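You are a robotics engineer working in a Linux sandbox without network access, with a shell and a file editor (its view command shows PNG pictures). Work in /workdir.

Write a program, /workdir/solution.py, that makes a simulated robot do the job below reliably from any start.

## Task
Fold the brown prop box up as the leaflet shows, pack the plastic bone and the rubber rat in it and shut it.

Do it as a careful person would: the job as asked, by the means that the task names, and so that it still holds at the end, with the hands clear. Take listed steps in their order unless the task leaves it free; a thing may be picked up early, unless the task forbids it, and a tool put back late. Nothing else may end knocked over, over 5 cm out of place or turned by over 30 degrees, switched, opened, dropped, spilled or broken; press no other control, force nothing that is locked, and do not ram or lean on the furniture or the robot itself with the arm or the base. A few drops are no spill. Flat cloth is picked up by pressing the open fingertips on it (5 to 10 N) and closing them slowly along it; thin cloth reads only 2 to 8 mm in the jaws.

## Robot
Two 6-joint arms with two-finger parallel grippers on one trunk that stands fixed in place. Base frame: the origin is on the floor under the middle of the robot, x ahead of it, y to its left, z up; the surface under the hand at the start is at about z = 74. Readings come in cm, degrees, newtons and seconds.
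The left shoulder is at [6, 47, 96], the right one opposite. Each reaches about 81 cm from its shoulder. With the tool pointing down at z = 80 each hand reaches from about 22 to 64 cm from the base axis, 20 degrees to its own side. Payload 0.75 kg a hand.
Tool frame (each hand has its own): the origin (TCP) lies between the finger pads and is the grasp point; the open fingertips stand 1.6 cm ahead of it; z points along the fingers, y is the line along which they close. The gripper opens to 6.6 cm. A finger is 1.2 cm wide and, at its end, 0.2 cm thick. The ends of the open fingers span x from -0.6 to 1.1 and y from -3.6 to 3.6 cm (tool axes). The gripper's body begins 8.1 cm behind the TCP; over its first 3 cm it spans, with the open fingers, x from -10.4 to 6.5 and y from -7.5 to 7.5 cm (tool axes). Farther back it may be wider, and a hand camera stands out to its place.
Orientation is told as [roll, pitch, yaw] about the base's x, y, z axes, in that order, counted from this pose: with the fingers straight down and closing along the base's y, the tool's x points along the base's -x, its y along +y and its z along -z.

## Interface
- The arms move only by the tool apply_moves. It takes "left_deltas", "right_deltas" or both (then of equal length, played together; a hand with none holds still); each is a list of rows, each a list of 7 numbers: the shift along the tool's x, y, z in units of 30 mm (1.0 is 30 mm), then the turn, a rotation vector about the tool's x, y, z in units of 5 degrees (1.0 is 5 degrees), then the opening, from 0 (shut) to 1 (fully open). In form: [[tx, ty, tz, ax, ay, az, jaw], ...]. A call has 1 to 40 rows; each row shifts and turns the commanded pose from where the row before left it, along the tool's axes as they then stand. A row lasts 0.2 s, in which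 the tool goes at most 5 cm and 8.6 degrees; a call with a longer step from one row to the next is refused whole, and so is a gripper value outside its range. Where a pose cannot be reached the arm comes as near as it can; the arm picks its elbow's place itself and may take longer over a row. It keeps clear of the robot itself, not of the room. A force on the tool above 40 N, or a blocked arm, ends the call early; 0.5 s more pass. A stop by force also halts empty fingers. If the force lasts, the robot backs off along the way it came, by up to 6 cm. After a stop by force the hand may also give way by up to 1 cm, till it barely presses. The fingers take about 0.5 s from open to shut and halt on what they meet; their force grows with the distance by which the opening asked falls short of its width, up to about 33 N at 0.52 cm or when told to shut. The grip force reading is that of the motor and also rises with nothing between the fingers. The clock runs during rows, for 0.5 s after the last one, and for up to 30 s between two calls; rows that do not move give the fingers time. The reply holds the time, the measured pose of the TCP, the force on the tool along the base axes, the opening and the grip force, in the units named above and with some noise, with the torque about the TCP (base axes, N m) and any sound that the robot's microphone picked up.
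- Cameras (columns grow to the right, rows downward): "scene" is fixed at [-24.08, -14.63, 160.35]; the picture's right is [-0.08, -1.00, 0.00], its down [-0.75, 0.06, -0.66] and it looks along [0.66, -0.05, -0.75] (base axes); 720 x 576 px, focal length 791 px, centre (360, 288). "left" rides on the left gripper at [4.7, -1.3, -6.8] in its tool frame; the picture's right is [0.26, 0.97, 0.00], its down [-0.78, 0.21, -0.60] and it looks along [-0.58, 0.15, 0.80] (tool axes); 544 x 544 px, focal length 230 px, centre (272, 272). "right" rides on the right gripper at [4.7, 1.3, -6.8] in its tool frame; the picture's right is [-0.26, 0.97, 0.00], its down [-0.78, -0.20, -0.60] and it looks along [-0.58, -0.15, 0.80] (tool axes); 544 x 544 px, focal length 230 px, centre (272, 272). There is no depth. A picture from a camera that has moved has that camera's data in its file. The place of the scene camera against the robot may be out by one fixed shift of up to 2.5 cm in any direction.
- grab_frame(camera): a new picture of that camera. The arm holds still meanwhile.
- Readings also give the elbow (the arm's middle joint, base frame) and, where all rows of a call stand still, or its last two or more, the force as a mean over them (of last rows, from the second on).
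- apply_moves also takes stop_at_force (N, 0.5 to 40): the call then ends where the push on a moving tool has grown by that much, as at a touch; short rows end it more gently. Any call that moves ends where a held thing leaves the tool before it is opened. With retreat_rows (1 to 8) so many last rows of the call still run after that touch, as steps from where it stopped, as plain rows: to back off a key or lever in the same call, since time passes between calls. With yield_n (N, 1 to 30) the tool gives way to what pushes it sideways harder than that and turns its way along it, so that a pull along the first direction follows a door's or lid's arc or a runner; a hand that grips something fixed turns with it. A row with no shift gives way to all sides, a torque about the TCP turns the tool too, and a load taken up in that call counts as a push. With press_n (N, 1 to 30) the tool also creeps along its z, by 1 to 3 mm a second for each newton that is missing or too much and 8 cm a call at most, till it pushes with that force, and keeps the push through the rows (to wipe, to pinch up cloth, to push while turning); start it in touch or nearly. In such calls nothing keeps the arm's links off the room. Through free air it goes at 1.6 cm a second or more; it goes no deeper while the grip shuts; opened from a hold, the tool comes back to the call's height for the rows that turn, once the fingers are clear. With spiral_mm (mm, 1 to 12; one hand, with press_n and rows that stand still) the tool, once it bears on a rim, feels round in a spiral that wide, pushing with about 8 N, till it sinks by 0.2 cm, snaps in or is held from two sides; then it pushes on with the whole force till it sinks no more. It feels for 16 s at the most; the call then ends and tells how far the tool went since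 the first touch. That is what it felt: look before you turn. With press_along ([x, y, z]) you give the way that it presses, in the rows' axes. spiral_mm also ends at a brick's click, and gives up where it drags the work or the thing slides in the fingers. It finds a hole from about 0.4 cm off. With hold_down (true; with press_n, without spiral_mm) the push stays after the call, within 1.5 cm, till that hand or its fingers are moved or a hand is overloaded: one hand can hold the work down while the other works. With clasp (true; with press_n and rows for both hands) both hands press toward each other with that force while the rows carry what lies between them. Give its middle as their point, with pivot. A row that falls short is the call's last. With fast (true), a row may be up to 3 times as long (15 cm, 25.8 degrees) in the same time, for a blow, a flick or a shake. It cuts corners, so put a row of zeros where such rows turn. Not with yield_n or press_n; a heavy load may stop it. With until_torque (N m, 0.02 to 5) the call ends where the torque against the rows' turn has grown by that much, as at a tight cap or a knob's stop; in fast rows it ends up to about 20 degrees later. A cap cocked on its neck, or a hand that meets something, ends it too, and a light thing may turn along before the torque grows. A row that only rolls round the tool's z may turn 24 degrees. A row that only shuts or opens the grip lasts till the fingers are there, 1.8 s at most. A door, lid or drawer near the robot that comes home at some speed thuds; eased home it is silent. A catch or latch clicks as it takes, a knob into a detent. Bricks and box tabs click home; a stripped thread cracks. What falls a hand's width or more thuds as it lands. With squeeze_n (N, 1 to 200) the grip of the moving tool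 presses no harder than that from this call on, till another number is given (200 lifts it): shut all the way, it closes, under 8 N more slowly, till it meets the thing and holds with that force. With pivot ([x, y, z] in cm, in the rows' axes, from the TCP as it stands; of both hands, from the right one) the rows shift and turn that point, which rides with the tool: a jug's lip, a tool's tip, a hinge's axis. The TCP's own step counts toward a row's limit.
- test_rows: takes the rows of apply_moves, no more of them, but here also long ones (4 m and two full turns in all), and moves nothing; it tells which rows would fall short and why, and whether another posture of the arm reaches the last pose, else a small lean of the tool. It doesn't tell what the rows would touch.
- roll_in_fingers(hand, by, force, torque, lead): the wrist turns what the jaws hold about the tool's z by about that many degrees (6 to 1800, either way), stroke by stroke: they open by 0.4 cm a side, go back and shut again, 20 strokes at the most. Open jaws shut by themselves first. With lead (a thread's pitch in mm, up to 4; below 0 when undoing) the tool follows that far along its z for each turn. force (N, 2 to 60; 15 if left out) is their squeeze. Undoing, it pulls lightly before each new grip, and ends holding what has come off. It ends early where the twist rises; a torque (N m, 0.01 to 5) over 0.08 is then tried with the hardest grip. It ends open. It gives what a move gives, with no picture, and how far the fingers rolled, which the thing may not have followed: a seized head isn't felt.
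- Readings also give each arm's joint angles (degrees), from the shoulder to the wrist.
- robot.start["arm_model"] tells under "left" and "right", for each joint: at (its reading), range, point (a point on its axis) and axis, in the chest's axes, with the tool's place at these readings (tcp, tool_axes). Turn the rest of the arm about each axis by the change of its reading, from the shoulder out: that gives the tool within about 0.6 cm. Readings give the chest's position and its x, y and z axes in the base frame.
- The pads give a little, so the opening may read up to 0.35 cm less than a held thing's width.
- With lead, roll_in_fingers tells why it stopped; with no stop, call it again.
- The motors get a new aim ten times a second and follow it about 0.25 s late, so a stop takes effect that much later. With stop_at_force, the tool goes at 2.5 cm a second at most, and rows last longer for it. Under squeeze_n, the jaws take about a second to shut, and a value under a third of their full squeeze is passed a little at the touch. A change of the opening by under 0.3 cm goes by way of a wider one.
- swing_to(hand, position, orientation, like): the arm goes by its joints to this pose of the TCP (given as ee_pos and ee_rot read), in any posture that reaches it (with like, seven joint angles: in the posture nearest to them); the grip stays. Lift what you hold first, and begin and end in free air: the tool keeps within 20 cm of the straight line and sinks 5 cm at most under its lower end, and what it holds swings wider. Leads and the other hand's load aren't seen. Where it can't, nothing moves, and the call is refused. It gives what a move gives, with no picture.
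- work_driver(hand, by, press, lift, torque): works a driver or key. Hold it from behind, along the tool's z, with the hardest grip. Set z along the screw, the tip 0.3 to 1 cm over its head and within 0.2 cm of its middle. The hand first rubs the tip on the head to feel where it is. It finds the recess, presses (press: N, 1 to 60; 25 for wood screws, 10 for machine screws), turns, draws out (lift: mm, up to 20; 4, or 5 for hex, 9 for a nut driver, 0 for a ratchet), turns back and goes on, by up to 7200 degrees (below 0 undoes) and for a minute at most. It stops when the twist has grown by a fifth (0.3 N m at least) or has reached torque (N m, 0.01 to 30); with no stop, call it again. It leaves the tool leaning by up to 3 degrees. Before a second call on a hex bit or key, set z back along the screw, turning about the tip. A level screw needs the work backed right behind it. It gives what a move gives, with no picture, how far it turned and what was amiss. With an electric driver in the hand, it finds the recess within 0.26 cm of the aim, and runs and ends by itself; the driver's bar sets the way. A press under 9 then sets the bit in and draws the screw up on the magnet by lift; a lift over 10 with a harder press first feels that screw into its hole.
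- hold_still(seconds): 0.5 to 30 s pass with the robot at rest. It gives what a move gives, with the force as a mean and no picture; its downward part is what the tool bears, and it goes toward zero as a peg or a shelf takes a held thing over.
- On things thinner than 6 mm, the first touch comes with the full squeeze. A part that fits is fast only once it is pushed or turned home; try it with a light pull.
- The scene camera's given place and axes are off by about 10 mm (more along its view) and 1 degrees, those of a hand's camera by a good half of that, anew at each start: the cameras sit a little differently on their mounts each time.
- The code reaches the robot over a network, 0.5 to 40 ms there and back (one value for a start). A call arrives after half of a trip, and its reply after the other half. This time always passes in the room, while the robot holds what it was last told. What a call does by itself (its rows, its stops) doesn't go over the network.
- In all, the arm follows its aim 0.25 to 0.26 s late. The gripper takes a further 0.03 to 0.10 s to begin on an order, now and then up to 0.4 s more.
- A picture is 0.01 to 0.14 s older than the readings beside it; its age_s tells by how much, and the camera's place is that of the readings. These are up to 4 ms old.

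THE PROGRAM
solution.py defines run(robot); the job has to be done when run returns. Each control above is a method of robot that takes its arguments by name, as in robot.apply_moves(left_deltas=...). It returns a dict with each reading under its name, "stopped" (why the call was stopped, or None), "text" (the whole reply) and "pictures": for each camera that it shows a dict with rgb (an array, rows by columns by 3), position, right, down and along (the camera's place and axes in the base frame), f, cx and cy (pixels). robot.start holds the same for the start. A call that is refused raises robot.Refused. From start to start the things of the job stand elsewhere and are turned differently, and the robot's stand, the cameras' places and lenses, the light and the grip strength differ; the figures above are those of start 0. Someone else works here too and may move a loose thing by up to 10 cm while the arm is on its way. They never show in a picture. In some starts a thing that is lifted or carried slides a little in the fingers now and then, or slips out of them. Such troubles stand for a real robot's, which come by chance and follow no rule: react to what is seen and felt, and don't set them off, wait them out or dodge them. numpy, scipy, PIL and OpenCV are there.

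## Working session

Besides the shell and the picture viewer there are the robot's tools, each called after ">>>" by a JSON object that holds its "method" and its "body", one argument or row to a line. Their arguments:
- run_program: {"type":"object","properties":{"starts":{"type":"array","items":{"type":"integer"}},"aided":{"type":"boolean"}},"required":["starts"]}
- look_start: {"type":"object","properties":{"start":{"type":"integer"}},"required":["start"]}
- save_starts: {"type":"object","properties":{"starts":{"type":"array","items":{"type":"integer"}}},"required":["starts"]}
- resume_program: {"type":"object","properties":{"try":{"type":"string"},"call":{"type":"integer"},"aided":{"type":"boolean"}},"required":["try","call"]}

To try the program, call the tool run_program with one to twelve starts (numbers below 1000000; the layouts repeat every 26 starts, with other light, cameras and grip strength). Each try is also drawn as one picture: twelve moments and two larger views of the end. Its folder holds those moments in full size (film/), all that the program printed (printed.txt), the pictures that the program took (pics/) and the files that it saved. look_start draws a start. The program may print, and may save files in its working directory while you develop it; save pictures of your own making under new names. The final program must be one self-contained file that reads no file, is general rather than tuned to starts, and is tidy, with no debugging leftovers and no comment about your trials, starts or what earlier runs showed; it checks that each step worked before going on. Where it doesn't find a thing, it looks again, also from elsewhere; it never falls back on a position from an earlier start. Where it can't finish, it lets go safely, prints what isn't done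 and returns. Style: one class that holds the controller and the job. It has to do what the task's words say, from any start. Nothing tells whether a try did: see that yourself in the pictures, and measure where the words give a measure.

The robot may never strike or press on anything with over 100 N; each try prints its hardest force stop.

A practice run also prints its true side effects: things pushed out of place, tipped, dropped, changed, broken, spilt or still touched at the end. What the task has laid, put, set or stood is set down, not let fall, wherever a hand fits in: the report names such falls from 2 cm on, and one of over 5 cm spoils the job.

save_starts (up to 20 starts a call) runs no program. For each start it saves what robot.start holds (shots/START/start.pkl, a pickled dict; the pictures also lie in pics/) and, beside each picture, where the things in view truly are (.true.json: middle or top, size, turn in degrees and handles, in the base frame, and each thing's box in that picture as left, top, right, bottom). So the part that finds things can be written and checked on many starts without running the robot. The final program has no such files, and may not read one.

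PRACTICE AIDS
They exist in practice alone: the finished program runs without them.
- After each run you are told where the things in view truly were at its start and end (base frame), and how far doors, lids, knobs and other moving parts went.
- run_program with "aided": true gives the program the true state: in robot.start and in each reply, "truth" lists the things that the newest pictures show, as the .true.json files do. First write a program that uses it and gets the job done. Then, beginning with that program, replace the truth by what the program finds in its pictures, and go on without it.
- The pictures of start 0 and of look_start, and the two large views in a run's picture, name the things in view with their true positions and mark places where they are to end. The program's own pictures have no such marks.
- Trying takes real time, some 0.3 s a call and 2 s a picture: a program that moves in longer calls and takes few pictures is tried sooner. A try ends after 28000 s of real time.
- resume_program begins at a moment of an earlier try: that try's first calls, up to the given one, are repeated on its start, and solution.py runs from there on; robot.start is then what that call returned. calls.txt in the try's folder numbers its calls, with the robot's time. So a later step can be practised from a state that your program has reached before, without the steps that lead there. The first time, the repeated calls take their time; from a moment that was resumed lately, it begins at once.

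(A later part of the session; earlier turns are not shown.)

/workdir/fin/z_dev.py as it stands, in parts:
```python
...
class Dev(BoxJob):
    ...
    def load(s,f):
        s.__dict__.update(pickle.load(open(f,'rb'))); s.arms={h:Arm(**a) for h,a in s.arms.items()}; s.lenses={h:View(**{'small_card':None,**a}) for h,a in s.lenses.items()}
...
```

```bash
cd /workdir; cat fin/f_core.py; cat fin/z_dev.py; cat fin/x3.py; cat fin/j_run.py
```

```text
# ---------------------------------------------------------------- the controller and the job

class Stuck(Exception):
    """The job cannot go on."""


@dataclass
class Arm:
    q: np.ndarray               # the joint angles wanted
    sent: tuple                 # the pose last commanded
    jaw: float
    tip: tuple
    push: np.ndarray            # the force wanted, in base axes
    direction: np.ndarray       # the way each joint last went, which sets its friction
    bias: np.ndarray            # the learnt rest of each joint's lag
    bias_variance: np.ndarray


# The estimate: errors of both arms and of the scene camera, the box's x, y, yaw, and all fold angles
STATE = {'left': slice(0, 30), 'right': slice(30, 60), 'scene': slice(60, 66), 'box': slice(66, 69), 'folds': slice(69, 84)}
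STATION_GRID = range(30, 55, 2), range(-34, 5, 2), range(-42, 43, 6)     # places considered for the box
STATIONS = np.array(list(product(*STATION_GRID)), float)
PARKED = {'left': (vec(21, 25, 103), about(2, -90) @ DOWN), 'right': (vec(29, -45, 104), DOWN)}


class BoxJob:
    def __init__(self, robot):
        self.robot, self.reply = robot, robot.start
        self.arms = {h: Arm(read_joints(h, self.reply), read_pose(h, self.reply), self.reply[h + '_grip_width'], tuple(TIP),
                            np.zeros(3), np.zeros(6), np.zeros(6), np.ones(6)) for h in HANDS}
        self.state = np.zeros(84)
        self.state[STATE['box']] = 42, -12, 0
        self.doubt = np.diag(np.r_[ARM_ERROR, ARM_ERROR, [1.6] * 3, [.9] * 3, 12, 12, 25, [.2] * len(NAMES)] ** 2)
        self.colours = {}       # the table's colour as each camera sees it
        self.lenses = {}        # each hand's camera as a view in the tool's frame, with what the fingers hide
        self.room = None        # distance to whatever may stand in an arm's way, over the floor plan
        self.table = None       # distance to the edge of the free table top
        self.items = {}         # (x, y, yaw) of the things still on the table
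        self.packed = {}        # (x, y, yaw) in the box frame of those in the box
        self.moves = Counter()  # how often each thing has been moved aside
        self.steps, self.margins = plan_steps(), {}
        self.studied = set()    # the hands whose errors have been measured
        self.fresh = None       # the camera that has seen the box since it was last touched
        self.heard = ''         # the sounds since the front wall was first rolled
        self.locked = False     # whether the front wall has clicked home

    # ------------------------------------------------------------ driving the soft arms

    def call(self, control, **arguments):
        self.reply = getattr(self.robot, control)(**arguments)
        self.heard += ' '.join(line for line in self.reply['text'].split('\n') if line.startswith('heard'))
        return self.reply

    def wait(self, seconds):
        self.call('hold_still', seconds=seconds)

    def width(self, hand):
        return self.reply[hand + '_grip_width']

    def command(self, hand, share=1.):
        """The pose to command so that the arm, with its sag and friction, rests where wanted and pushes as wanted."""
        arm = self.arms[hand]
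        tcp, tool, axes, points = forward(hand, arm.q)
        load = gravity_torque(tcp, tool, axes, points)[0] - 6.5
        trail, push = arm.direction * (FRICTION + [0, .1 * load, 0, 0, 0, 0]), share * arm.push
        if push.any():      # friction reads as force too: keep the two together under the robot's force stop
            friction = np.linalg.lstsq(np.hstack([cross(axes, tcp - points) / 100, axes]), trail * STIFFNESS, rcond=None)[0][:3]
            shares = np.arange(1, .6, -.04)
            felt = np.linalg.norm(friction + shares[:, None] * push, axis=1)
            push = push * shares[np.argmax(felt < max(40, felt.min() + 1.5))]
        strain = cross(axes, tcp + tool @ arm.tip - points) / 100 @ push / STIFFNESS
        return forward(hand, arm.q + trail + strain + arm.bias - [0, .39 + .22 * load, .05, 0, 0, 0])[:2]

    def next_row(self, hand, share=1.):
        arm, (tcp, tool) = self.arms[hand], self.command(hand, share)
        position, frame = arm.sent
        shift, spin = frame.T @ (tcp - position), rotvec(frame.T @ tool)
        scale = 1 / max(1, np.linalg.norm(shift) / 4.8, np.linalg.norm(spin) / 8.4)
        arm.sent = position + frame @ shift * scale, frame @ turn(spin * scale)
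        return [float(x) for x in (*(shift * scale / 3), *(spin * scale / 5), np.clip(arm.jaw / OPEN, 0, 1))]

    def play(self, hand, steps, learn=True, retries=2, smooth=False, **options):
        """Go through steps of (joint angles, push, jaw); where a call ends early, go on from there.  True if all were done."""
        arm, done, misses = self.arms[hand], 0, 0
        while True:
            start = read_joints(hand, self.reply)
            at, run, rows, marks = arm.q if np.linalg.norm(arm.push) > 5 else start, np.zeros(6), [], []
            for i in range(done, len(steps)):
                change = steps[i][0] - at
                going = (change * arm.direction > 0) | (abs(change) > .12)
                direction = np.where(going, np.sign(change), arm.direction)
                run, at = (direction == arm.direction) * run + going * abs(change), np.where(going, steps[i][0], at)
                reverses, arm.direction = (abs(direction - arm.direction) * FRICTION).max() > .9, direction
                for step in [(arm.q, arm.push, arm.jaw)] * bool(reverses and not smooth) + [steps[i]] * (1 + (i == len(steps) - 1)):
                    arm.q, arm.push, arm.jaw = step
                    rows.append(self.next_row(hand))
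                    marks.append((i, replace(arm)))
            last = self.send(hand, rows, **options)
            if last is None:
                break
            done, mark = marks[last]
            if self.reply['stopped']:
                self.resume(hand, steps[done][0] - (steps[done - 1][0] if done else start))
                retries -= 1
            else:       # out of reach: the robot's aim stays at the nearest pose that it can take
                vars(arm).update(vars(mark))
                if not arm.push.any():
                    arm.q = read_joints(hand, self.reply)
                    arm.sent = self.command(hand)
                done, misses = done + 1, misses + 1
            if retries < 0 or misses > 8 or done == len(steps):
                return retries >= 0 and abs(steps[-1][0] - arm.q).max() < 3
        gripping = self.reply[hand + '_grip_force'] > 8 and self.width(hand) > .1
        if np.linalg.norm(arm.push) < 8 and not gripping and (learn or arm.push.any()):
            noise = vec(.15, .17, .3, .6, .3, .8) ** 2 + arm.push.any() * vec(1.2, .5, .3, 1, .8, .5) ** 2
            variance = arm.bias_variance + .03 * noise
            gain = variance / (variance + noise) * (run > .7)
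            lag = np.clip(arm.q - read_joints(hand, self.reply), -2, 2)
            arm.bias, arm.bias_variance = arm.bias + gain * lag, variance * (1 - gain) + .01
        return True

    def send(self, hand, rows, **options):
        """Play rows; if they end early, gives the index of the last one."""
        for first in range(0, len(rows), 40):
            reply = self.call('apply_moves', **{hand + '_deltas': rows[first:first + 40]}, **options)
            why = reply['stopped'] or ''.join(re.findall('out of reach.*', reply['text']))
            if why:
                row = re.search(r'row (\d+)', why)
                return min(len(rows) - 1, first + (int(row.group(1)) - 1 if row else 0))
        return None

    def resume(self, hand, heading):
        """A stop leaves both arms aimed where they stand: take that up, and press again with a hand that holds."""
        for h, arm in self.arms.items():
            arm.sent, arm.bias, arm.bias_variance = read_pose(h, self.reply), np.zeros(6), np.ones(6)
        arm = self.arms[hand]
        arm.q, arm.push, arm.direction = read_joints(hand, self.reply), np.zeros(3), np.zeros(6)
        arm.bias = np.clip(1.25 * heading, -FRICTION, FRICTION)
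        for h in HANDS:
            if self.arms[h].push.any():
                self.call('apply_moves', **{h + '_deltas': [self.next_row(h, share) for share in (.3, .6, .8, 1, 1)]})

    def solve(self, hand, way, near=None):
        """Motor angles that truly bring the tool to a pose given in the box frame, or None."""
        goal = way.carried(*self.frame())
        tcp, tool = goal.tcp, goal.R
        for _ in range(2):
            q = joints_for(hand, tcp, tool, near)
            if q is None:
                return None
            real_tcp, real_tool, _ = true_pose(hand, q, self.state[STATE[hand]])
            tcp, tool = tcp + goal.tcp - real_tcp, goal.R @ real_tool.T @ tool
        q = joints_for(hand, tcp, tool, near)
        return None if q is None or joint_margin(q) < -6 else np.clip(q, *(JOINT_RANGE + [3, -3]).T)

    def in_box(self, way):
        origin, frame = self.frame()
        return way.carried(-frame.T @ origin, frame.T)

    def here(self, hand, measured=False):
        """The hand's pose in the box frame: as wanted, or as read."""
        arm = self.arms[hand]
        tcp, tool, _ = true_pose(hand, read_joints(hand, self.reply) if measured else arm.q, self.state[STATE[hand]])
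        return self.in_box(Way(tcp + tool @ arm.tip, tool, arm.jaw, arm.push, tip=arm.tip))

    def move(self, hand, *ways, step=2, **options):
        """Go in straight lines through poses given in the box frame."""
        arm, frame, steps = self.arms[hand], self.frame()[1], []
        arm.tip = ways[0].tip
        last, q = self.here(hand), arm.q
        for way in ways:
            spin, more = rotvec(way.R @ last.R.T), np.subtract(way.push, last.push)
            count = int(np.ceil(max(way.rows, np.linalg.norm(way.p - last.p) / step, np.linalg.norm(spin) / 5,
                                    np.linalg.norm(more) / 4) - 1e-3))
            for t in np.arange(1, count + 1) / count:
                q = self.solve(hand, replace(way, p=last.p + t * (way.p - last.p), R=turn(t * spin) @ last.R), q)
                if q is None:
                    raise Stuck(f'the {hand} hand cannot reach its work')
                steps.append((q, (frame @ (last.push + t * more)).round(6), last.jaw + t * (way.jaw - last.jaw)))
            last = way
        return self.play(hand, steps, **options)

    def approach(self, hand, *ways):
        """A move that should touch nothing."""
        if not self.move(hand, *ways, retries=0):
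            raise Stuck(f'the {hand} hand met something on its way')

    # ------------------------------------------------------------ free air

    def arm_margin(self, hand, tcp, tool, jaw=OPEN, reach=57):
        """How far (cm, roughly) any array of poses in the base frame is from the arm's limits and from obstacles."""
        q, elbow, stretch = inverse(hand, tcp, tool)
        corners = tcp[..., None, :] + GRIPPER_CORNERS @ np.swapaxes(tool, -1, -2)
        trunk = np.min([np.maximum(corners[..., 0] - 19, corners[..., 2] - 86).min(-1), np.maximum(tcp[..., 0] - 21, tcp[..., 2] - 92),
                        np.linalg.norm((tcp - SHOULDER[hand])[..., :2], axis=-1) - 19], 0)
        margins = [joint_margin(q) / 4 - 1, (q[..., 4] - 12) / 4, reach - stretch, trunk, (corners[..., 2].min(-1) - TABLE_Z) * 3]
        if self.room is not None:
            balls, radii = hand_balls(tcp, tool, jaw)
            forearm = elbow[..., None, :] + (balls[..., len(GRIPPER) - 1, :] - elbow)[..., None, :] * np.arange(4)[:, None] / 4
            margins += [(floor_plan(self.room, balls) - radii).min(-1), floor_plan(self.room, forearm).min(-1) - 4]
        return np.min(margins, 0), q

    def card_points(self):
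        """Points all over the box as it now stands, in the base frame."""
        origin, frame = self.frame()
        return origin + box_points(self.state[STATE['folds']]) @ frame.T

    def air_margin(self, hand, poses, jaw):
        """The margin of poses (TCP, axes) that are to touch nothing: not the box, the things or the other hand."""
        tcp, tool = (np.array(x) for x in zip(*poses))
        balls, radii = hand_balls(tcp, tool, jaw)
        card = self.card_points()
        other = HANDS[hand == 'left']
        other_balls, other_radii = hand_balls(*forward(other, self.arms[other].q)[:2], self.arms[other].jaw)
        margins = [self.arm_margin(hand, tcp, tool, jaw, 60)[0] + 2,
                   (balls[..., 2] - radii).min(-1) - TABLE_Z - 3.5,
                   (np.linalg.norm(balls[:, :, None] - other_balls, axis=-1) - radii[:, None] - other_radii).min((1, 2)) - 2,
                   (cKDTree(card).query(balls)[0] - radii).min(-1) - 1]
        return np.min(margins, 0)

    def swing(self, hand, goal, jaw, **options):
        """Go to joint angles by the route that keeps best clear: direct, higher up, or drawn back."""
        arm = self.arms[hand]

        def detour(q, lift, pull):
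            tcp, tool = forward(hand, q)[:2]
            return joints_for(hand, tcp + lift * UP - pull * unit((tcp - SHOULDER[hand]) * [1, 1, 0]), tool, q)

        def spread(route):
            stops, path = [arm.q, *route, goal], []
            for a, b in zip(stops, stops[1:]):
                (p0, r0), (p1, r1) = forward(hand, a)[:2], forward(hand, b)[:2]
                count = 1 + int(max(abs(b - a).max() / 6, np.linalg.norm(p1 - p0) / 3.5, np.linalg.norm(rotvec(r0.T @ r1)) / 6.5))
                path += [a + (b - a) * t for t in np.arange(1, count + 1) / count]
            return path

        home = joints_for(hand, *PARKED[hand])
        detours = [[]] + [[detour(arm.q, *d), detour(goal, *d)] for d in ((6, 0), (13, 3), (6, 10), (13, 18))]
        detours += [[detour(arm.q, 8, 4), home, detour(goal, 8, 4)], [home]]
        ends = min(1, self.air_margin(hand, [forward(hand, q)[:2] for q in (arm.q, goal)], jaw).min() - .3)
        best = -np.inf, None
        for route in detours:
            if best[0] < ends and all(q is not None for q in route):
                path = spread(route)
                margin = self.air_margin(hand, [forward(hand, q)[:2] for q in path], jaw).min()
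                if margin > best[0] + .2:
                    best = margin, path
        return self.play(hand, [(q, np.zeros(3), jaw) for q in best[1]], smooth=True, **options)

    def travel(self, hand, way, **options):
        goal = self.solve(hand, way)
        if goal is None:
            raise Stuck(f'the {hand} hand cannot reach its work')
        self.arms[hand].tip = way.tip
        return self.swing(hand, goal, way.jaw, **options)

    def park(self, hand):
        goal = joints_for(hand, *PARKED[hand])
        if abs(goal - self.arms[hand].q).max() > 3:
            self.swing(hand, goal, OPEN)

    def draw_back(self, hand):
        """From the start pose: straight back towards the trunk before anything else."""
        tcp, tool = forward(hand, self.arms[hand].q)[:2]
< truncated lines 267-300 >
...me]]
        axes, eye = np.array([picture[k] for k in ('right', 'down', 'along')], float).T, np.array(picture['position'], float)
        if name == 'scene':
            axes, eye, jacobian = turn(error[3:]) @ axes, eye + error[:3], np.eye(6)
        else:
            read_tcp, read_tool = forward(name, q)[:2]
            tcp, tool, jacobian = true_pose(name, q, error)
            axes, eye = tool @ turn(error[9:12]) @ read_tool.T @ axes, tcp + tool @ (read_tool.T @ (eye - read_tcp) + error[6:9])
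            jacobian[:3] += np.radians(cross(jacobian[3:].T, eye - tcp).T)
            jacobian[:3, 6:9] = jacobian[3:, 9:12] = tool
        u, _, vt = np.linalg.svd(axes)
        return (u @ vt).T, eye, jacobian

    def view(self, shot):
        """A shot, prepared, with its camera in the base frame but heights counted from the table."""
        name, picture, q = shot
        axes, eye, _ = self.camera(*shot)
        view = prepare(picture, self.colours.get(name, np.zeros(3)))
        view.axes, view.eye = axes, eye - TABLE_Z * UP
        if name not in self.colours:
            rays = view.rays(np.moveaxis(np.indices(view.tint.shape)[::-1], 0, -1))
            ground = view.eye[:2] - rays[..., :2] * view.eye[2] / np.minimum(rays[..., 2:], -.01)
            where = (ground[..., 0] > 28) & (np.linalg.norm(ground - self.state[STATE['box']][:2] + [0, 6], axis=-1) < 28)
            colour = table_colour(picture['rgb'], where) if where.sum() > 5000 else None
            if colour is None:
                return None
            self.colours[name] = colour
            return self.view(shot)
        if name in HANDS:
            tcp, tool = forward(name, q)[:2]
            hidden = np.minimum(view.hidden, self.lenses.get(name, view).hidden)
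            self.lenses[name] = replace(view, axes=axes @ tool, eye=tool.T @ (eye - tcp), hidden=hidden)
        return view

    def interpret(self, shot, view, doubt, guess=None):
        """Fit the box to a shot, afresh or from a guessed change: share and number of points matched, estimate, doubt, change."""
        axes, eye, jacobian = self.camera(*shot)
        state, folds = self.state.copy(), self.state[STATE['folds']].copy()

        def from_box():
            origin, frame = box_frame(state[STATE['box']])
            view.axes, view.eye = axes @ frame, frame.T @ (eye - origin)
            return origin, frame

        origin, frame = from_box()
        shift, _, spin = np.sqrt(np.diag(doubt)[STATE['box']])
        if shift > 8:
            found = search_box(view, folds, min(2.5 * shift, 32), min(3 * spin, 72))
            state[STATE['box']] += *(frame[:2, :2] @ found[:2]), found[2]
            origin, frame = from_box()
        link = np.zeros((6 + len(NAMES), len(state)))
        link[:6, STATE[shot[0]]], link[6:, STATE['folds']] = jacobian, np.eye(len(NAMES))
        link[[0, 1, 5], [66, 67, 68]], link[:3, 68] = -1, -np.radians(cross(UP, eye - origin))
        link[:6] = np.kron(np.eye(2), frame.T) @ link[:6]
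        prior = link @ doubt @ link.T + np.diag(np.r_[[.05] * 3, [.1] * 3, [.3] * len(NAMES)] ** 2)
        if guess is None:
            change, left, hits, share = self.fit(view, folds, prior)
        else:
            change, left, hits, share = fit_edges(view, folds, prior, guess, (2.8, 2, 1.4, 1.1, 1))
            share *= change @ np.linalg.solve(prior, change) < 45
        gain = doubt @ link.T @ np.linalg.inv(prior)
        doubt = doubt - gain @ (prior - left) @ gain.T
        return share, hits, state + gain @ change, (doubt + doubt.T) / 2, change

    fit = staticmethod(fit_box)

    def update(self, shot, slack=5):
        """Correct the estimate by a shot.  False if it does not fit even with the box moved and its creases off by `slack`."""
        known, view = shot[0] in self.colours, self.view(shot)
        if view is None:
            return False
        fit = self.interpret(shot, view, self.doubt)
        if fit[0] < .82:
            worked = MOVED_BY @ (self.state[STATE['folds']] > 15)
            moved = self.interpret(shot, view, self.doubt + np.diag(np.r_[np.zeros(66), 5, 5, 10, slack * worked] ** 2))
            if moved[0] > max(fit[0] + .1, .78) and moved[1] > fit[1]:
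                fit = self.interpret(shot, view, self.doubt, guess=moved[4])
                fit = moved if fit[0] < moved[0] - .05 else fit
        share, hits, state, doubt, _ = fit
        if hits < 35 or share < .7:
            if not known:
                del self.colours[shot[0]]
            return False
        self.state, self.doubt, self.fresh = state, doubt, shot[0]
        return True

    def agreement(self, shot):
        """How well the estimate explains a shot."""
        (axes, eye, _), (origin, frame) = self.camera(*shot), self.frame()
        view = self.view(shot)
        return likeness(replace(view, axes=axes @ frame, eye=frame.T @ (eye - origin)), self.state[STATE['folds']]) if view else 0

    def look(self, camera, **options):
        return self.update(self.shoot(camera), **options)


# ================================================================ development only
import pickle, time, os, traceback
cv2.setNumThreads(1)
np.set_printoptions(precision=2, suppress=True, linewidth=200)
STD=('clock','ee_pos','ee_rot','force','torque','grip_width','grip_force','joint angles','elbow','chest position','chest axes','mean force')
def V(v,d=1): return '('+','.join(f'{x+0:.{d}f}' for x in np.round(v,d)+0.)+')'
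def short(n): return ''.join(w[0] for w in n.split())
class Dev(BoxJob):
    cap=2700
    def __init__(s,robot):
        super().__init__(robot); s.out=open('log.txt','w'); s.calls=0; s.T={}; s.shots=[]; s.verbose=0; s.told={}; s.note(robot.start); s.t0=time.time()
    def say(s,*a): print(f'#{s.calls}',*a,file=s.out,flush=True)
    def note(s,r):
        for t in r.get('truth',[]): s.T[t['name'].replace('brown prop box ','')]=t
    def call(s,control,**k):
        if s.reply['clock']>s.cap: raise StopIteration
        r=super().call(control,**k); s.calls+=1; s.note(r)
        extra=[l for l in r['text'].split('\n') if l.split(':')[0].replace('left_','').replace('right_','') not in STD and 'allow a turn' not in l and 'stops so far' not in l]
        extra=' '.join(extra).replace('stopped: ','').replace('the force on the tool passed its limit','F').replace(' hand','').replace('out of reach, approached as far as the arm can','OUT').split('(the readings')[0].split('; the commanded')[0]
        if extra: s.say('  !',extra[:330],*[V(s.here(h,True).p) for h in HANDS if h+'_deltas' in k])
        return r
    def shoot(s,camera):
        r=s.robot.grab_frame(camera=camera); s.calls+=1; s.note(r); s.seen=[t['name'].replace('brown prop box ','') for t in r.get('truth',[])]
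        shot=(camera,r['pictures'][camera],None if camera=='scene' else read_joints(camera,s.reply)); s.shot_no=s.calls
        pic={k:v for k,v in shot[1].items() if k!='rgb'}; pic['rgb']=cv2.imencode('.png',shot[1]['rgb'])[1]
        pickle.dump(dict(shot=(camera,pic,shot[2]),state=s.state.copy(),doubt=s.doubt.astype(np.float64),colours=dict(s.colours),T=dict(s.T),items=dict(s.items)),open(f'shot{s.calls:03d}.pkl','wb'))
        return shot
    def fit(s,view,folds,prior):
        r=fit_box(view,folds,prior); s.fits.append(r); s.scanned=np.flatnonzero(np.diag(prior)[6:]>16); return r
    def errors(s):
        b=s.T.get('brown prop box'); f=s.state[STATE['folds']]; sd=s.spread('folds'); x=s.state[STATE['box']]
        e='' if not b else 'e'+V([*(x[:2]-b['centre'][:2]),wrap(x[2]-b['yaw']-180)])
        tr=lambda n:s.T[n]['now'] if n in s.T else np.nan
        return V(x,0)+e+' '+' '.join(f"{short(n)}={f[i]:.0f}~{sd[i]:.0f}"+(f'/{tr(n):.0f}' if n in s.T else '') for i,n in enumerate(NAMES) if i in s.scanned or abs(f[i]-tr(n))>5)
    def update(s,shot,**k):
        s.scanned=[]; s.fits=[]; ok=super().update(shot,**k)
        s.say('  look',shot[0][0],'ok' if ok else 'BAD',*[f'{r[2]}:{r[3]:.2f}' for r in s.fits],s.errors()); return ok
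    def sight(s,name,shot,middle,half):
        ok=super().sight(name,shot,middle,half); t=s.T.get(name)
        s.say('  sight',name,ok,V(s.items[name]) if ok else '',V([*(s.items[name][:2]-t['centre'][:2]),wrap(s.items[name][2]-t['yaw'],180)]) if ok and t else ''); return ok
    def drag(s,goal): s.say(' drag',V(s.state[66:69],0),'->',V(goal,0)); super().drag(goal)
    def pinch(s,name,slips): return PINCHES[(slips+INDEX[name]+int(os.getcwd().split('start')[-1]))%3 if slips<3 else slips]
    def stroke(s,f,a,sq,*more,**k):
        b=s.T.get('brown prop box'); r=super().stroke(f,a,sq,*more,**k); o=''
        if b:
            s.note(s.robot.grab_frame(camera='scene')); s.calls+=1; o='slid%.1f'%((np.subtract(s.T['brown prop box']['centre'],b['centre']))@s.frame()[1]@f.out)
        s.say(f' stroke {a:.0f} sq{PINCHES.index(sq) if sq in PINCHES else 9}',V(f.along[:2],0),f.slant,f.corner,'peak',r and round(r),o); return r
    def overbend(s,f,a,*k): s.say(f' overbend {a:.0f}'); return super().overbend(f,a,*k)
    def plan_carry(s,name,*a,**k):
        r=super().plan_carry(name,*a,**k); s.say(' carry',name,f'{r[0]:.1f}',r[1],*([V(r[2],0),V(r[3][0].R[:,2])] if r[1] else [])); return r
    def move(s,hand,*ways,**k):
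        r=super().move(hand,*ways,**k)
        if s.verbose:
            h=s.here(hand,True); p=h.p; s.say('   ',hand[0],V(p),'e'+V(p-ways[-1].p),'r'+V(rotvec(h.R@ways[-1].R.T)),f'j{ways[-1].jaw:.1f}',f'w{s.width(hand):.1f}','F'+V(s.frame()[1].T@s.reply[hand+'_force'],0),s.spy())
        return r
    def spy(s):
        if not s.T or s.verbose<2: return ''
        s.note(s.robot.grab_frame(camera='scene')); s.calls+=1; now={short(n):round(s.T[n]['now']) for n in NAMES if n in s.T and 'now' in s.T[n]}; b=s.T['brown prop box']; x=s.state[66:69]
        o=' '.join(f'{k}={v}' for k,v in now.items() if abs(v-s.told.get(k,0))>2); s.told.update({k:v for k,v in now.items() if abs(v-s.told.get(k,0))>2})
        return o+' B'+V([*((b['centre'][:2]-x[:2])@s.frame()[1][:2,:2]),wrap(b['yaw']+180-x[2])])
    def store(s):
        d={k:v for k,v in s.__dict__.items() if k not in('robot','reply','out','steps','margins','fits','last_fit','verbose','last','verb','t0')}; d['arms']={h:vars(a) for h,a in s.arms.items()}
        d['lenses']={h:{k:(x if k in('f','centre','hidden','axes','eye') else None) for k,x in vars(a).items()} for h,a in s.lenses.items()}
        pickle.dump(d,open(f'state{s.calls}.pkl','wb'))
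    def load(s,f):
        s.__dict__.update(pickle.load(open(f,'rb'))); s.arms={h:Arm(**a) for h,a in s.arms.items()}; s.lenses={h:View(**{'small_card':None,**a}) for h,a in s.lenses.items()}
    def perform(s,title,work):
        i=[t for t,_,_ in s.stages()].index(title); s.verbose=s.verb.get(i,0); s.say(f'== {i} {title} t={s.reply["clock"]:.0f} real={time.time()-s.t0:.0f}'); s.store()
        if i>s.last: raise StopIteration
        work(); s.verbose=0
    def setback(s,title,trouble): s.say('== SETBACK',title,str(trouble)[:200]); s.verbose=0
    def go(s,last=99,verbose={}):
        s.last,s.verb=last,verbose
        try: s.run()
        except StopIteration: pass
        except Exception as e: s.say('== FAIL',traceback.format_exc()[-900:])
        s.say('== END',f't={s.reply["clock"]:.0f} real={time.time()-s.t0:.0f}',s.lid_is_shut(),list(s.packed))
def run(robot):
    s=Dev(robot); s.verb={}; s.last=99; s.survey(); s.study('right',7); s.store(); n=int(os.getcwd().split('start')[-1])
    if n%2: s.inward=lambda a:3*(a<12)
    def top():
        s.verbose=2; s.bend_wall_top()
    def wing():
        s.verbose=0; s.crease('left lid wing',90,84,WING_BENDING)
    s.cap=760
    for i,w in enumerate((lambda:s.crease('left side',60,50,WALL_BENDING),top,wing)):
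        s.say('==',i,f't={s.reply["clock"]:.0f}')
        try: w()
        except Stuck as e: s.say('STUCK',e); s.let_go()
        except StopIteration: break

    # ------------------------------------------------------------ the job

    def stages(self):
        """Each stage's title, whether its result is in place, and its work."""
        yield 'finding the things', self.table is not None, self.survey
        yield 'measuring the right hand', 'right' in self.studied, partial(self.study, 'right', 7)
        for name in ('right side', 'left side'):
            yield f'raising the {name}', self.locked or self.angle(name) > 70, partial(self.crease, name, 81, 76, WALL_BENDING)
        for name in ('left front ear', 'right front ear', 'left back ear', 'right back ear'):
            yield f'turning the {name} in', self.locked or self.angle(name) > 64, partial(self.turn_ear, name)
        yield 'creasing the top of the front wall', self.locked or self.inner_slope() > 38, self.bend_wall_top
        yield 'locking the front wall', self.locked, self.roll_front_wall
        for name in ('left lid wing', 'right lid wing'):
            yield f'raising the {name}', self.angle(name) > 80, partial(self.crease, name, 90, 84, WING_BENDING)
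        yield 'creasing the lid flap', self.angle('lid flap') > 48, partial(self.crease, 'lid flap', 56, 50, WING_BENDING[:3])
        yield 'raising the back wall', self.angle('back wall') + self.angle('lid') > 16, self.raise_back_wall
        for name in (RAT, BONE):
            yield f'packing the {name}', name in self.packed, partial(self.pack, name)
        yield 'shutting the lid', self.lid_is_shut(), self.shut

    def perform(self, title, work):
        work()

    def run(self):
        """Go through the stages; after a setback, look at the box afresh and take up whatever is not in place."""
        setbacks, title = Counter(), None
        while max(setbacks.values(), default=0) < 3:
            try:
                if setbacks and self.table is not None:
                    self.disturbed(1.5, 4)
                    self.find_box('right')
                for title, done, work in self.stages():
                    if not done:
                        self.perform(title, work)
                self.let_go()
                return
            except (Stuck, self.robot.Refused) as trouble:
                setbacks[title] += 1
                self.setback(title, trouble)
                self.let_go()
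        print('Not done:', '; '.join(title for title, done, _ in self.stages() if not done))

    def setback(self, title, trouble):
        print(f'Setback in {title}: {trouble}')

    def let_go(self):
        """Stop pressing, set down whatever is held, and take both hands clear."""
        for hand in HANDS:
            way = self.here(hand, measured=True)
            with suppress(Stuck, self.robot.Refused):
                if way.p[2] < 12:
                    wide = min(OPEN, self.width(hand) + 1.5)
                    self.move(hand, way.raised(0, rows=3), way.raised(.3, jaw=wide, rows=3), way.raised(12 - way.p[2], jaw=wide), learn=False)
        for hand in HANDS:
            with suppress(self.robot.Refused):
                self.park(hand)
```

```bash
cd /workdir; cat > t50.py <<'E'
import sys,glob,pickle,re,os
import numpy as np
for run in sys.argv[1:]:
  for d in sorted(glob.glob(f'runs/{run}_start*')):
    L=open(d+'/log.txt').read().split('\n')
    on=False; out=[]; last=None
    for l in L:
        if re.search(r'== (8 creas|1 t=)',l): on=True; continue
        if on and '== ' in l and 'SETBACK' not in l: break
        if not on: continue
        m=re.match(r'#(\d+)\s+look',l)
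        if m:
            try: T=pickle.load(open(f'{d}/shot{int(m.group(1)):03d}.pkl','rb'))
            except Exception as e: continue
            s=T['state'][69:]; T=T['T']
            if 'wall top' not in T: continue
            cur=(round(T['front wall']['now']),round(T['wall top']['now']),round(T['inner wall']['now']))
            if last is None or max(abs(np.subtract(cur,last)))>1: out.append(f'{cur}'.replace(' ','')); last=cur
        m=re.search(r'stroke (\d+) sq(\d) \S+ (\d+) (-?\d) peak (\S+)',l)
        if m: out.append(f'S[{m.group(1)},q{m.group(2)},pk{m.group(5)}]')
    print(d[5:],' '.join(out))
E
python3 t50.py 079 078 074
```

```text
079_start13 (0,0,0) S[0,q9,pk33] (0,6,2) S[5,q0,pk38] (-1,5,8) (0,62,10)
079_start18 (0,0,0) S[0,q9,pk33] (0,6,2) S[5,q0,pk37] (-1,5,6) (0,65,9)
079_start19 (0,0,0) S[0,q9,pk33] (-1,4,1) S[2,q0,pk35] (-1,4,8) S[6,q1,pk38] (-1,4,12) (0,60,14)
079_start2 (0,0,0) S[0,q9,pkNone] (0,0,2) S[0,q0,pk32] (0,-2,8) S[2,q1,pk34] (0,-1,14) S[7,q2,pk37] (0,-1,20) (0,1,71)
079_start21 (0,0,0) S[0,q9,pk31] (0,0,6) S[3,q0,pk35] (0,0,12) (0,12,62)
079_start29 (0,0,0) S[0,q9,pk30] (0,0,8) S[3,q0,pk33] (0,0,16) (0,5,67)
079_start36 (0,0,0) S[0,q9,pk33] (-1,4,1) S[6,q0,pk39] (0,4,8) (0,62,11)
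079_start4 (0,0,0) S[0,q9,pk31] (0,4,1) S[4,q0,pk35] (0,4,7) (0,64,10)
079_start40 (0,0,0) S[0,q9,pkNone] (0,3,-1) S[0,q0,pk32] (0,3,5) S[6,q1,pk39] (0,3,9) (0,62,12)
079_start51 (0,0,0) S[0,q9,pk31] (0,2,4) S[4,q0,pk36] (-1,2,9) S[7,q1,pk39] (0,2,13) (0,10,64)
079_start6 (0,0,0) S[0,q9,pk31] (0,-1,7) S[3,q0,pk34] (0,0,13) (0,24,50)
079_start8 (0,0,0) S[0,q9,pk33] (-1,4,2) S[2,q0,pk35] (-1,4,6) S[6,q1,pk39] (0,5,10) (0,61,13)
078_start13 (0,0,0) S[0,q9,pk32] (0,3,5) S[7,q8,pk37] (0,3,11) (0,54,16)
078_start23 (0,0,0) S[0,q9,pk32] (-1,3,2) S[4,q8,pk34] (-1,4,9) (0,58,12)
078_start29 (0,0,0) S[1,q9,pk32] (0,2,5) S[5,q8,pk34] (0,1,12) (0,50,17)
078_start31 (0,0,0) S[0,q9,pk32] (0,5,2) S[7,q8,pk37] (-1,6,6) (0,57,8)
078_start36 (0,0,0) S[0,q9,pk32] (0,5,5) (0,63,8)
078_start4 (0,0,0) S[0,q9,pk31] (-1,4,2) S[4,q8,pk34] (-1,4,7) (0,60,10)
078_start40 (0,0,0) S[0,q9,pk32] (0,3,5) S[6,q8,pk37] (-1,4,8) (0,63,11)
078_start48 (0,0,0) S[0,q9,pk31] (0,3,2) S[3,q8,pk32] (-1,3,7) (0,56,11)
078_start51 (0,0,0) S[0,q9,pk31] (0,1,5) S[5,q8,pk35] (0,1,10) (0,56,14)
078_start62 (0,0,0) S[0,q9,pk32] (0,3,5) S[5,q8,pk36] (0,5,9) (0,57,12)
078_start66 (0,0,0) S[0,q9,pk33] (0,4,5) S[6,q8,pk36] (0,4,9) (0,60,12)
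078_start9 (0,0,0) S[0,q9,pk33] (0,3,6) S[7,q8,pk36] (-1,3,14) (0,55,16)
074_start0 (0,0,0) (0,1,6) (0,1,11) (0,58,14)
074_start20 (0,0,0) (0,0,7) (0,0,13) (0,2,15) (0,56,16)
074_start23 (0,0,0) (0,0,2) (0,0,10) (0,0,16) (0,50,25)
074_start24 (0,0,0) (0,0,5) (0,1,10) (0,1,15) (0,53,20)
074_start29 
074_start31 (0,0,0) (-1,2,3) (0,2,8) (0,2,12) (0,50,16)
074_start36 (0,0,0) (0,0,8) (0,0,15) (0,20,56)
074_start37 (0,0,0) (0,0,9) (0,0,17) (0,49,22)
074_start40 (0,0,0) (0,0,5) (0,1,11) (0,1,16) (0,21,54)
074_start48 (0,0,0) (0,0,7) (0,0,14) (0,54,17)
074_start51 (0,0,0) (0,1,6) (0,1,13) (0,47,26)
074_start9 (0,0,0) (0,0,6) (0,0,15) (0,52,19)
```

```bash
cd /workdir; for s in 2 21; do tail -25 runs/079_start$s/printed.txt 2>/dev/null | head -5; ls runs/079_start$s | grep -v shot | head -40 | tr '\n' ' '; done; ls runs/078* -d; awk '/== 1 /{f=1} /== 2 /{f=0} f' runs/$(ls runs | grep ^078 | head -1)/log.txt | cut -c1-200 | tail -22
```

```text
Not done: locking the front wall; raising the left lid wing; raising the right lid wing; creasing the lid flap; raising the back wall; packing the rubber rat; packing the plastic bone; shutting the lid
calls.txt film film.png log.txt pics printed.txt solution.py state0.pkl state110.pkl state17.pkl state170.pkl state186.pkl state204.pkl state222.pkl state240.pkl state308.pkl state31.pkl state503.pkl state667.pkl Not done: locking the front wall; raising the left lid wing; raising the right lid wing; creasing the lid flap; raising the back wall; packing the rubber rat; packing the plastic bone; shutting the lid
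calls.txt film film.png log.txt pics printed.txt solution.py state0.pkl state132.pkl state148.pkl state166.pkl state17.pkl state184.pkl state202.pkl state255.pkl state31.pkl state486.pkl state711.pkl state85.pkl runs/078_start13
runs/078_start23
runs/078_start29
runs/078_start31
runs/078_start36
runs/078_start4
runs/078_start40
runs/078_start48
runs/078_start51
runs/078_start62
runs/078_start66
runs/078_start9
#138     r (8.7,-2.3,2.9) e(0.0,0.1,0.0) r(0.4,-0.3,0.1) j0.0 w0.2 F(12,4,-8)  B(-0.3,0.4,-11.3)
#140     r (9.1,-2.2,9.8) e(-0.1,-0.2,0.0) r(0.3,0.2,0.0) j4.0 w4.0 F(-4,0,-9)  B(-0.2,-1.1,-1.0)
#142   look r ok 153:0.99 (36,-24,0)e(0.2,1.1,1.4) iw=5~3/11
#145   look l ok 110:0.95 (36,-24,0)e(0.3,1.0,1.2) iw=5~3/11
#147   look l ok 242:1.00 (36,-24,0)e(0.3,0.8,1.1) iw=5~3/11
#149   look l ok 197:1.00 (36,-24,0)e(0.4,0.7,0.9) iw=5~3/11
#151   look l ok 253:0.98 (36,-25,0)e(0.4,0.6,1.0) iw=5~3/11
#153   look l ok 140:0.99 (36,-25,0)e(0.4,0.5,1.0) iw=5~3/11
#155   look l ok 136:0.99 (36,-25,0)e(0.4,0.5,1.0) iw=5~3/11
#157   look l ok 83:0.95 (36,-25,0)e(0.4,0.5,1.0) iw=5~3/11
#159   look l ok 184:0.98 (36,-25,0)e(0.4,0.5,1.0) iw=5~3/11
#162     r (-0.1,10.9,1.2) e(-0.1,0.1,0.0) r(0.2,0.0,0.3) j0.0 w0.0 F(-11,-6,7)  B(-0.4,-0.5,-1.0)
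#164     r (0.0,10.9,0.3) e(0.0,0.1,0.1) r(-0.1,-0.4,0.4) j0.0 w0.0 F(-9,-9,31)  B(-0.4,-0.4,-1.0)
#166   look l ok 154:0.98 (36,-24,0)e(0.5,0.5,1.0) iw=5~3/11
#168     l (-2.8,19.4,1.1) e(0.2,0.3,0.0) r(0.2,-0.3,0.7) j2.5 w2.5 F(-8,16,15)  B(-0.5,-0.5,-1.0)
#170     l (-2.9,15.8,3.6) e(0.1,0.0,0.0) r(0.3,-0.1,0.6) j2.5 w2.6 F(1,2,-12) wt=16 iw=27 B(-0.4,-0.5,-1.0)
#172     l (-2.8,13.8,3.4) e(0.2,-0.3,1.0) r(-0.7,-0.6,0.5) j2.5 w2.6 F(-8,21,10) wt=36 iw=35 B(-0.4,-0.5,-1.0)
#174     l (-2.9,13.3,4.0) e(0.1,0.0,0.2) r(0.3,-0.4,0.5) j3.4 w3.4 F(9,-8,-10) wt=47 iw=32 B(-0.4,-0.5,-1.0)
#176     l (-3.0,11.3,4.2) e(0.0,0.2,-0.6) r(0.7,-0.2,0.2) j3.5 w3.5 F(-4,15,7) wt=93 B(-0.4,-0.5,0.0)
#179     l (-3.0,18.8,9.2) e(0.0,0.0,0.0) r(-0.1,0.0,0.1) j3.5 w3.5 F(0,1,-8) wt=54 iw=16 B(-0.4,-0.5,0.0)
#181     r (-0.2,10.8,10.2) e(-0.1,0.1,0.0) r(0.1,0.0,0.2) j0.0 w0.0 F(-2,0,-10)  B(-0.4,-0.4,0.0)
#183   look l ok 107:0.97 (36,-24,0)e(0.4,0.4,-0.2) wt=52~4/54 iw=16~4/16
```

```bash
cd /workdir; for d in runs/078_start*; do echo $d $(awk '/== 1 /{f=1} /== 2 /{f=0} f' $d/log.txt | grep 'look l' | tail -1 | awk '{print $6}'); awk '/== 1 /{f=1} /== 2 /{f=0} f' $d/log.txt | grep -E '^#[0-9]+ +l \(' | tail -6 | head -5 | sed -E 's/ r\([^)]*\)//; s/ j[0-9.]+ w[0-9.]+//; s/^#[0-9]+ +l//' | cut -c1-100; done
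```

```text
runs/078_start13 (36,-24,0)e(0.4,0.4,-0.2)
 (-2.8,19.4,1.1) e(0.2,0.3,0.0) F(-8,16,15)  B(-0.5,-0.5,-1.0)
 (-2.9,15.8,3.6) e(0.1,0.0,0.0) F(1,2,-12) wt=16 iw=27 B(-0.4,-0.5,-1.0)
 (-2.8,13.8,3.4) e(0.2,-0.3,1.0) F(-8,21,10) wt=36 iw=35 B(-0.4,-0.5,-1.0)
 (-2.9,13.3,4.0) e(0.1,0.0,0.2) F(9,-8,-10) wt=47 iw=32 B(-0.4,-0.5,-1.0)
 (-3.0,11.3,4.2) e(0.0,0.2,-0.6) F(-4,15,7) wt=93 B(-0.4,-0.5,0.0)
runs/078_start23 (40,-10,16)e(0.0,0.4,0.2)
 (-2.3,19.3,1.2) e(0.7,0.1,0.1) F(-3,19,17)  B(-0.2,-0.3,0.0)
 (-3.0,15.9,3.4) e(0.0,0.1,-0.1) F(1,4,-12) wt=17 iw=23 B(-0.2,-0.3,0.0)
 (-3.0,14.3,2.5) e(0.0,0.1,0.1) F(-2,19,6) wt=20 B(-0.2,-0.3,0.0)
 (-3.1,13.5,3.8) e(-0.1,0.2,0.0) F(3,-1,-13) wt=49 B(-0.2,-0.3,0.0)
 (-3.0,11.5,3.9) e(0.0,0.4,-0.9) F(-1,16,6) wt=100 B(-0.2,-0.3,0.0)
runs/078_start29 (39,-8,20)e(-0.8,-0.1,-1.1)
 (-3.0,19.1,1.0) e(0.0,0.0,-0.1) F(-2,13,12)  B(0.7,-0.4,1.2)
 (-3.1,15.5,3.7) e(-0.1,-0.2,0.1) F(0,6,-14) wt=16 iw=30 B(0.8,-0.3,1.2)
 (-3.1,13.7,3.1) e(-0.1,-0.5,0.7) F(-2,18,8) wt=33 iw=38 B(0.8,-0.4,1.2)
 (-3.2,13.0,4.3) e(-0.2,-0.3,0.4) F(2,-3,-13) wt=52 iw=33 B(0.8,-0.4,1.2)
 (-3.2,11.3,4.3) e(-0.2,0.3,-0.4) F(-2,17,8) wt=86 B(0.8,-0.4,1.2)
runs/078_start31 (34,-27,6)e(-0.1,0.2,-0.1)
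 (-2.5,19.4,1.0) e(0.5,0.3,-0.1) F(-5,16,12)  B(0.1,-0.3,-0.1)
 (-2.7,15.6,3.6) e(0.3,-0.1,0.1) F(0,2,-10) wt=24 iw=20 B(0.1,-0.3,-0.1)
 (-2.8,14.0,2.7) e(0.2,-0.2,0.3) F(-4,19,10) wt=36 B(0.1,-0.3,-0.1)
 (-2.8,13.5,3.5) e(0.2,0.2,-0.4) F(5,-11,-15) wt=47 iw=16 B(0.1,-0.3,-0.1)
 (-2.8,11.4,4.1) e(0.2,0.3,-0.7) F(-2,19,10) wt=97 B(0.1,-0.3,-0.1)
runs/078_start36 (42,-26,14)e(0.7,0.2,-0.6)
 (-2.8,19.3,1.2) e(0.2,0.2,0.1) F(-3,17,14)  B(-0.7,0.0,0.6)
 (-2.8,15.9,3.3) e(0.2,0.1,-0.2) F(1,1,-12) wt=22 iw=18 B(-0.7,0.0,0.6)
 (-2.8,13.9,3.3) e(0.2,-0.3,0.9) F(-3,17,10) wt=49 B(-0.6,0.0,0.6)
 (-2.8,13.4,3.8) e(0.2,0.1,-0.1) F(6,-8,-12) wt=57 iw=15 B(-0.6,0.0,0.6)
 (-2.9,11.5,3.8) e(0.1,0.5,-1.0) F(-2,20,10) wt=109 B(-0.6,0.0,0.6)
runs/078_start4 (39,-10,16)e(0.0,-0.7,-1.0)
 (-3.3,19.2,1.1) e(-0.3,0.0,0.0) F(-2,10,12)  B(0.1,0.5,1.1)
 (-3.1,15.7,3.6) e(-0.1,0.0,0.1) F(2,6,-14) wt=24 iw=22 B(0.1,0.5,1.1)
 (-2.9,13.7,3.3) e(0.1,-0.5,0.9) F(-3,18,11) wt=55 B(0.2,0.5,1.1)
 (-3.0,13.1,4.3) e(0.0,-0.2,0.5) F(4,-8,-9) wt=68 iw=18 B(0.2,0.5,1.1)
 (-3.1,11.5,4.2) e(-0.1,0.4,-0.6) F(-4,18,7) wt=103 B(0.2,0.5,1.1)
runs/078_start40 (34,-27,-1)e(0.8,-0.3,-0.2)
 (-2.5,19.6,1.1) e(0.5,0.5,0.0) F(-7,13,12)  B(-0.8,0.2,0.2)
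 (-2.8,15.9,3.5) e(0.2,0.1,0.0) F(0,2,-12) wt=21 iw=22 B(-0.8,0.3,0.2)
 (-2.7,14.1,3.2) e(0.3,-0.1,0.8) F(-9,23,7) wt=39 B(-0.8,0.3,0.2)
 (-2.9,13.2,4.2) e(0.1,-0.1,0.4) F(9,-11,-10) wt=62 B(-0.8,0.3,0.2)
 (-2.9,11.3,4.0) e(0.1,0.2,-0.8) F(-8,21,8) wt=107 B(-0.8,0.3,0.2)
runs/078_start48 (34,-26,-2)e(0.5,-0.5,-1.6)
 (-2.8,19.2,0.9) e(0.2,0.1,-0.2) F(-8,11,7)  B(-0.5,0.5,1.5)
 (-2.8,15.6,3.6) e(0.2,-0.1,0.0) F(-1,4,-12) wt=22 iw=23 B(-0.5,0.5,1.5)
 (-2.9,13.8,3.3) e(0.1,-0.4,0.9) F(-8,21,7) wt=43 B(-0.5,0.5,1.5)
 (-3.0,13.2,4.2) e(0.0,-0.1,0.3) F(7,-10,-11) wt=57 B(-0.5,0.5,1.5)
 (-3.1,11.3,4.0) e(-0.1,0.2,-0.8) F(-9,20,7) wt=97 iw=20 B(-0.5,0.5,1.5)
runs/078_start51 (39,-21,1)e(0.3,0.5,0.7)
 (-3.0,19.3,1.0) e(0.0,0.2,-0.1) F(-6,12,10)  B(-0.3,-0.6,-0.7)
 (-3.0,15.8,3.4) e(0.0,0.0,-0.1) F(0,2,-12) wt=18 iw=26 B(-0.3,-0.6,-0.7)
 (-2.9,13.8,3.4) e(0.1,-0.4,1.0) F(-7,20,11) wt=43 iw=31 B(-0.3,-0.6,-0.7)
 (-3.2,13.2,4.3) e(-0.2,-0.2,0.4) F(9,-9,-9) wt=56 iw=27 B(-0.3,-0.6,-0.7)
 (-3.2,11.3,4.1) e(-0.2,0.2,-0.6) F(-7,19,8) wt=96 B(-0.3,-0.6,-0.7)
runs/078_start62 (40,-12,15)e(0.3,0.1,-0.8)
 (-3.0,19.4,1.0) e(0.0,0.2,-0.1) F(-4,11,10)  B(-0.4,-0.1,0.6)
 (-2.9,15.6,3.8) e(0.1,-0.2,0.2) F(2,3,-16) wt=25 iw=24 B(-0.3,-0.1,0.6)
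 (-3.0,13.5,3.8) e(0.0,-0.7,1.4) F(-2,16,8) wt=56 B(-0.3,-0.1,0.6)
 (-3.2,13.1,4.5) e(-0.2,-0.2,0.6) F(4,-6,-7) wt=62 B(-0.3,-0.1,0.6)
 (-3.3,11.4,4.3) e(-0.3,0.3,-0.5) F(-3,17,6) wt=98 B(-0.3,-0.1,0.6)
runs/078_start66 (34,-26,1)e(0.5,-0.2,-0.1)
 (-2.4,19.4,1.1) e(0.6,0.3,0.0) F(-6,13,11)  B(-0.6,0.1,0.1)
 (-2.5,15.8,3.5) e(0.5,0.1,0.0) F(2,1,-12) wt=20 iw=24 B(-0.6,0.1,0.1)
 (-2.5,13.9,3.3) e(0.5,-0.3,0.9) F(-6,20,7) wt=45 B(-0.6,0.1,0.1)
 (-2.8,13.3,3.9) e(0.2,0.0,0.1) F(6,-5,-11) wt=56 B(-0.6,0.1,0.1)
 (-2.8,11.5,3.7) e(0.2,0.4,-1.1) F(-7,20,8) wt=104 iw=21 B(-0.6,0.1,0.1)
runs/078_start9 (37,-8,16)e(-0.3,0.1,-0.4)
 (-2.8,19.4,1.1) e(0.2,0.2,0.0) F(-4,13,14)  B(0.2,-0.2,0.2)
 (-2.8,15.7,3.4) e(0.2,0.0,-0.1) F(1,6,-14) wt=15 iw=29 B(0.2,-0.2,0.2)
 (-2.8,14.1,2.7) e(0.2,-0.1,0.3) F(-2,24,8) wt=26 iw=34 B(0.2,-0.2,0.2)
 (-2.9,13.4,3.5) e(0.1,0.0,-0.3) F(2,-1,2) wt=48 iw=31 B(0.2,-0.2,0.2)
 (-3.0,11.3,4.3) e(0.0,0.3,-0.4) F(-4,16,7) wt=95 B(0.2,-0.2,0.2)
```

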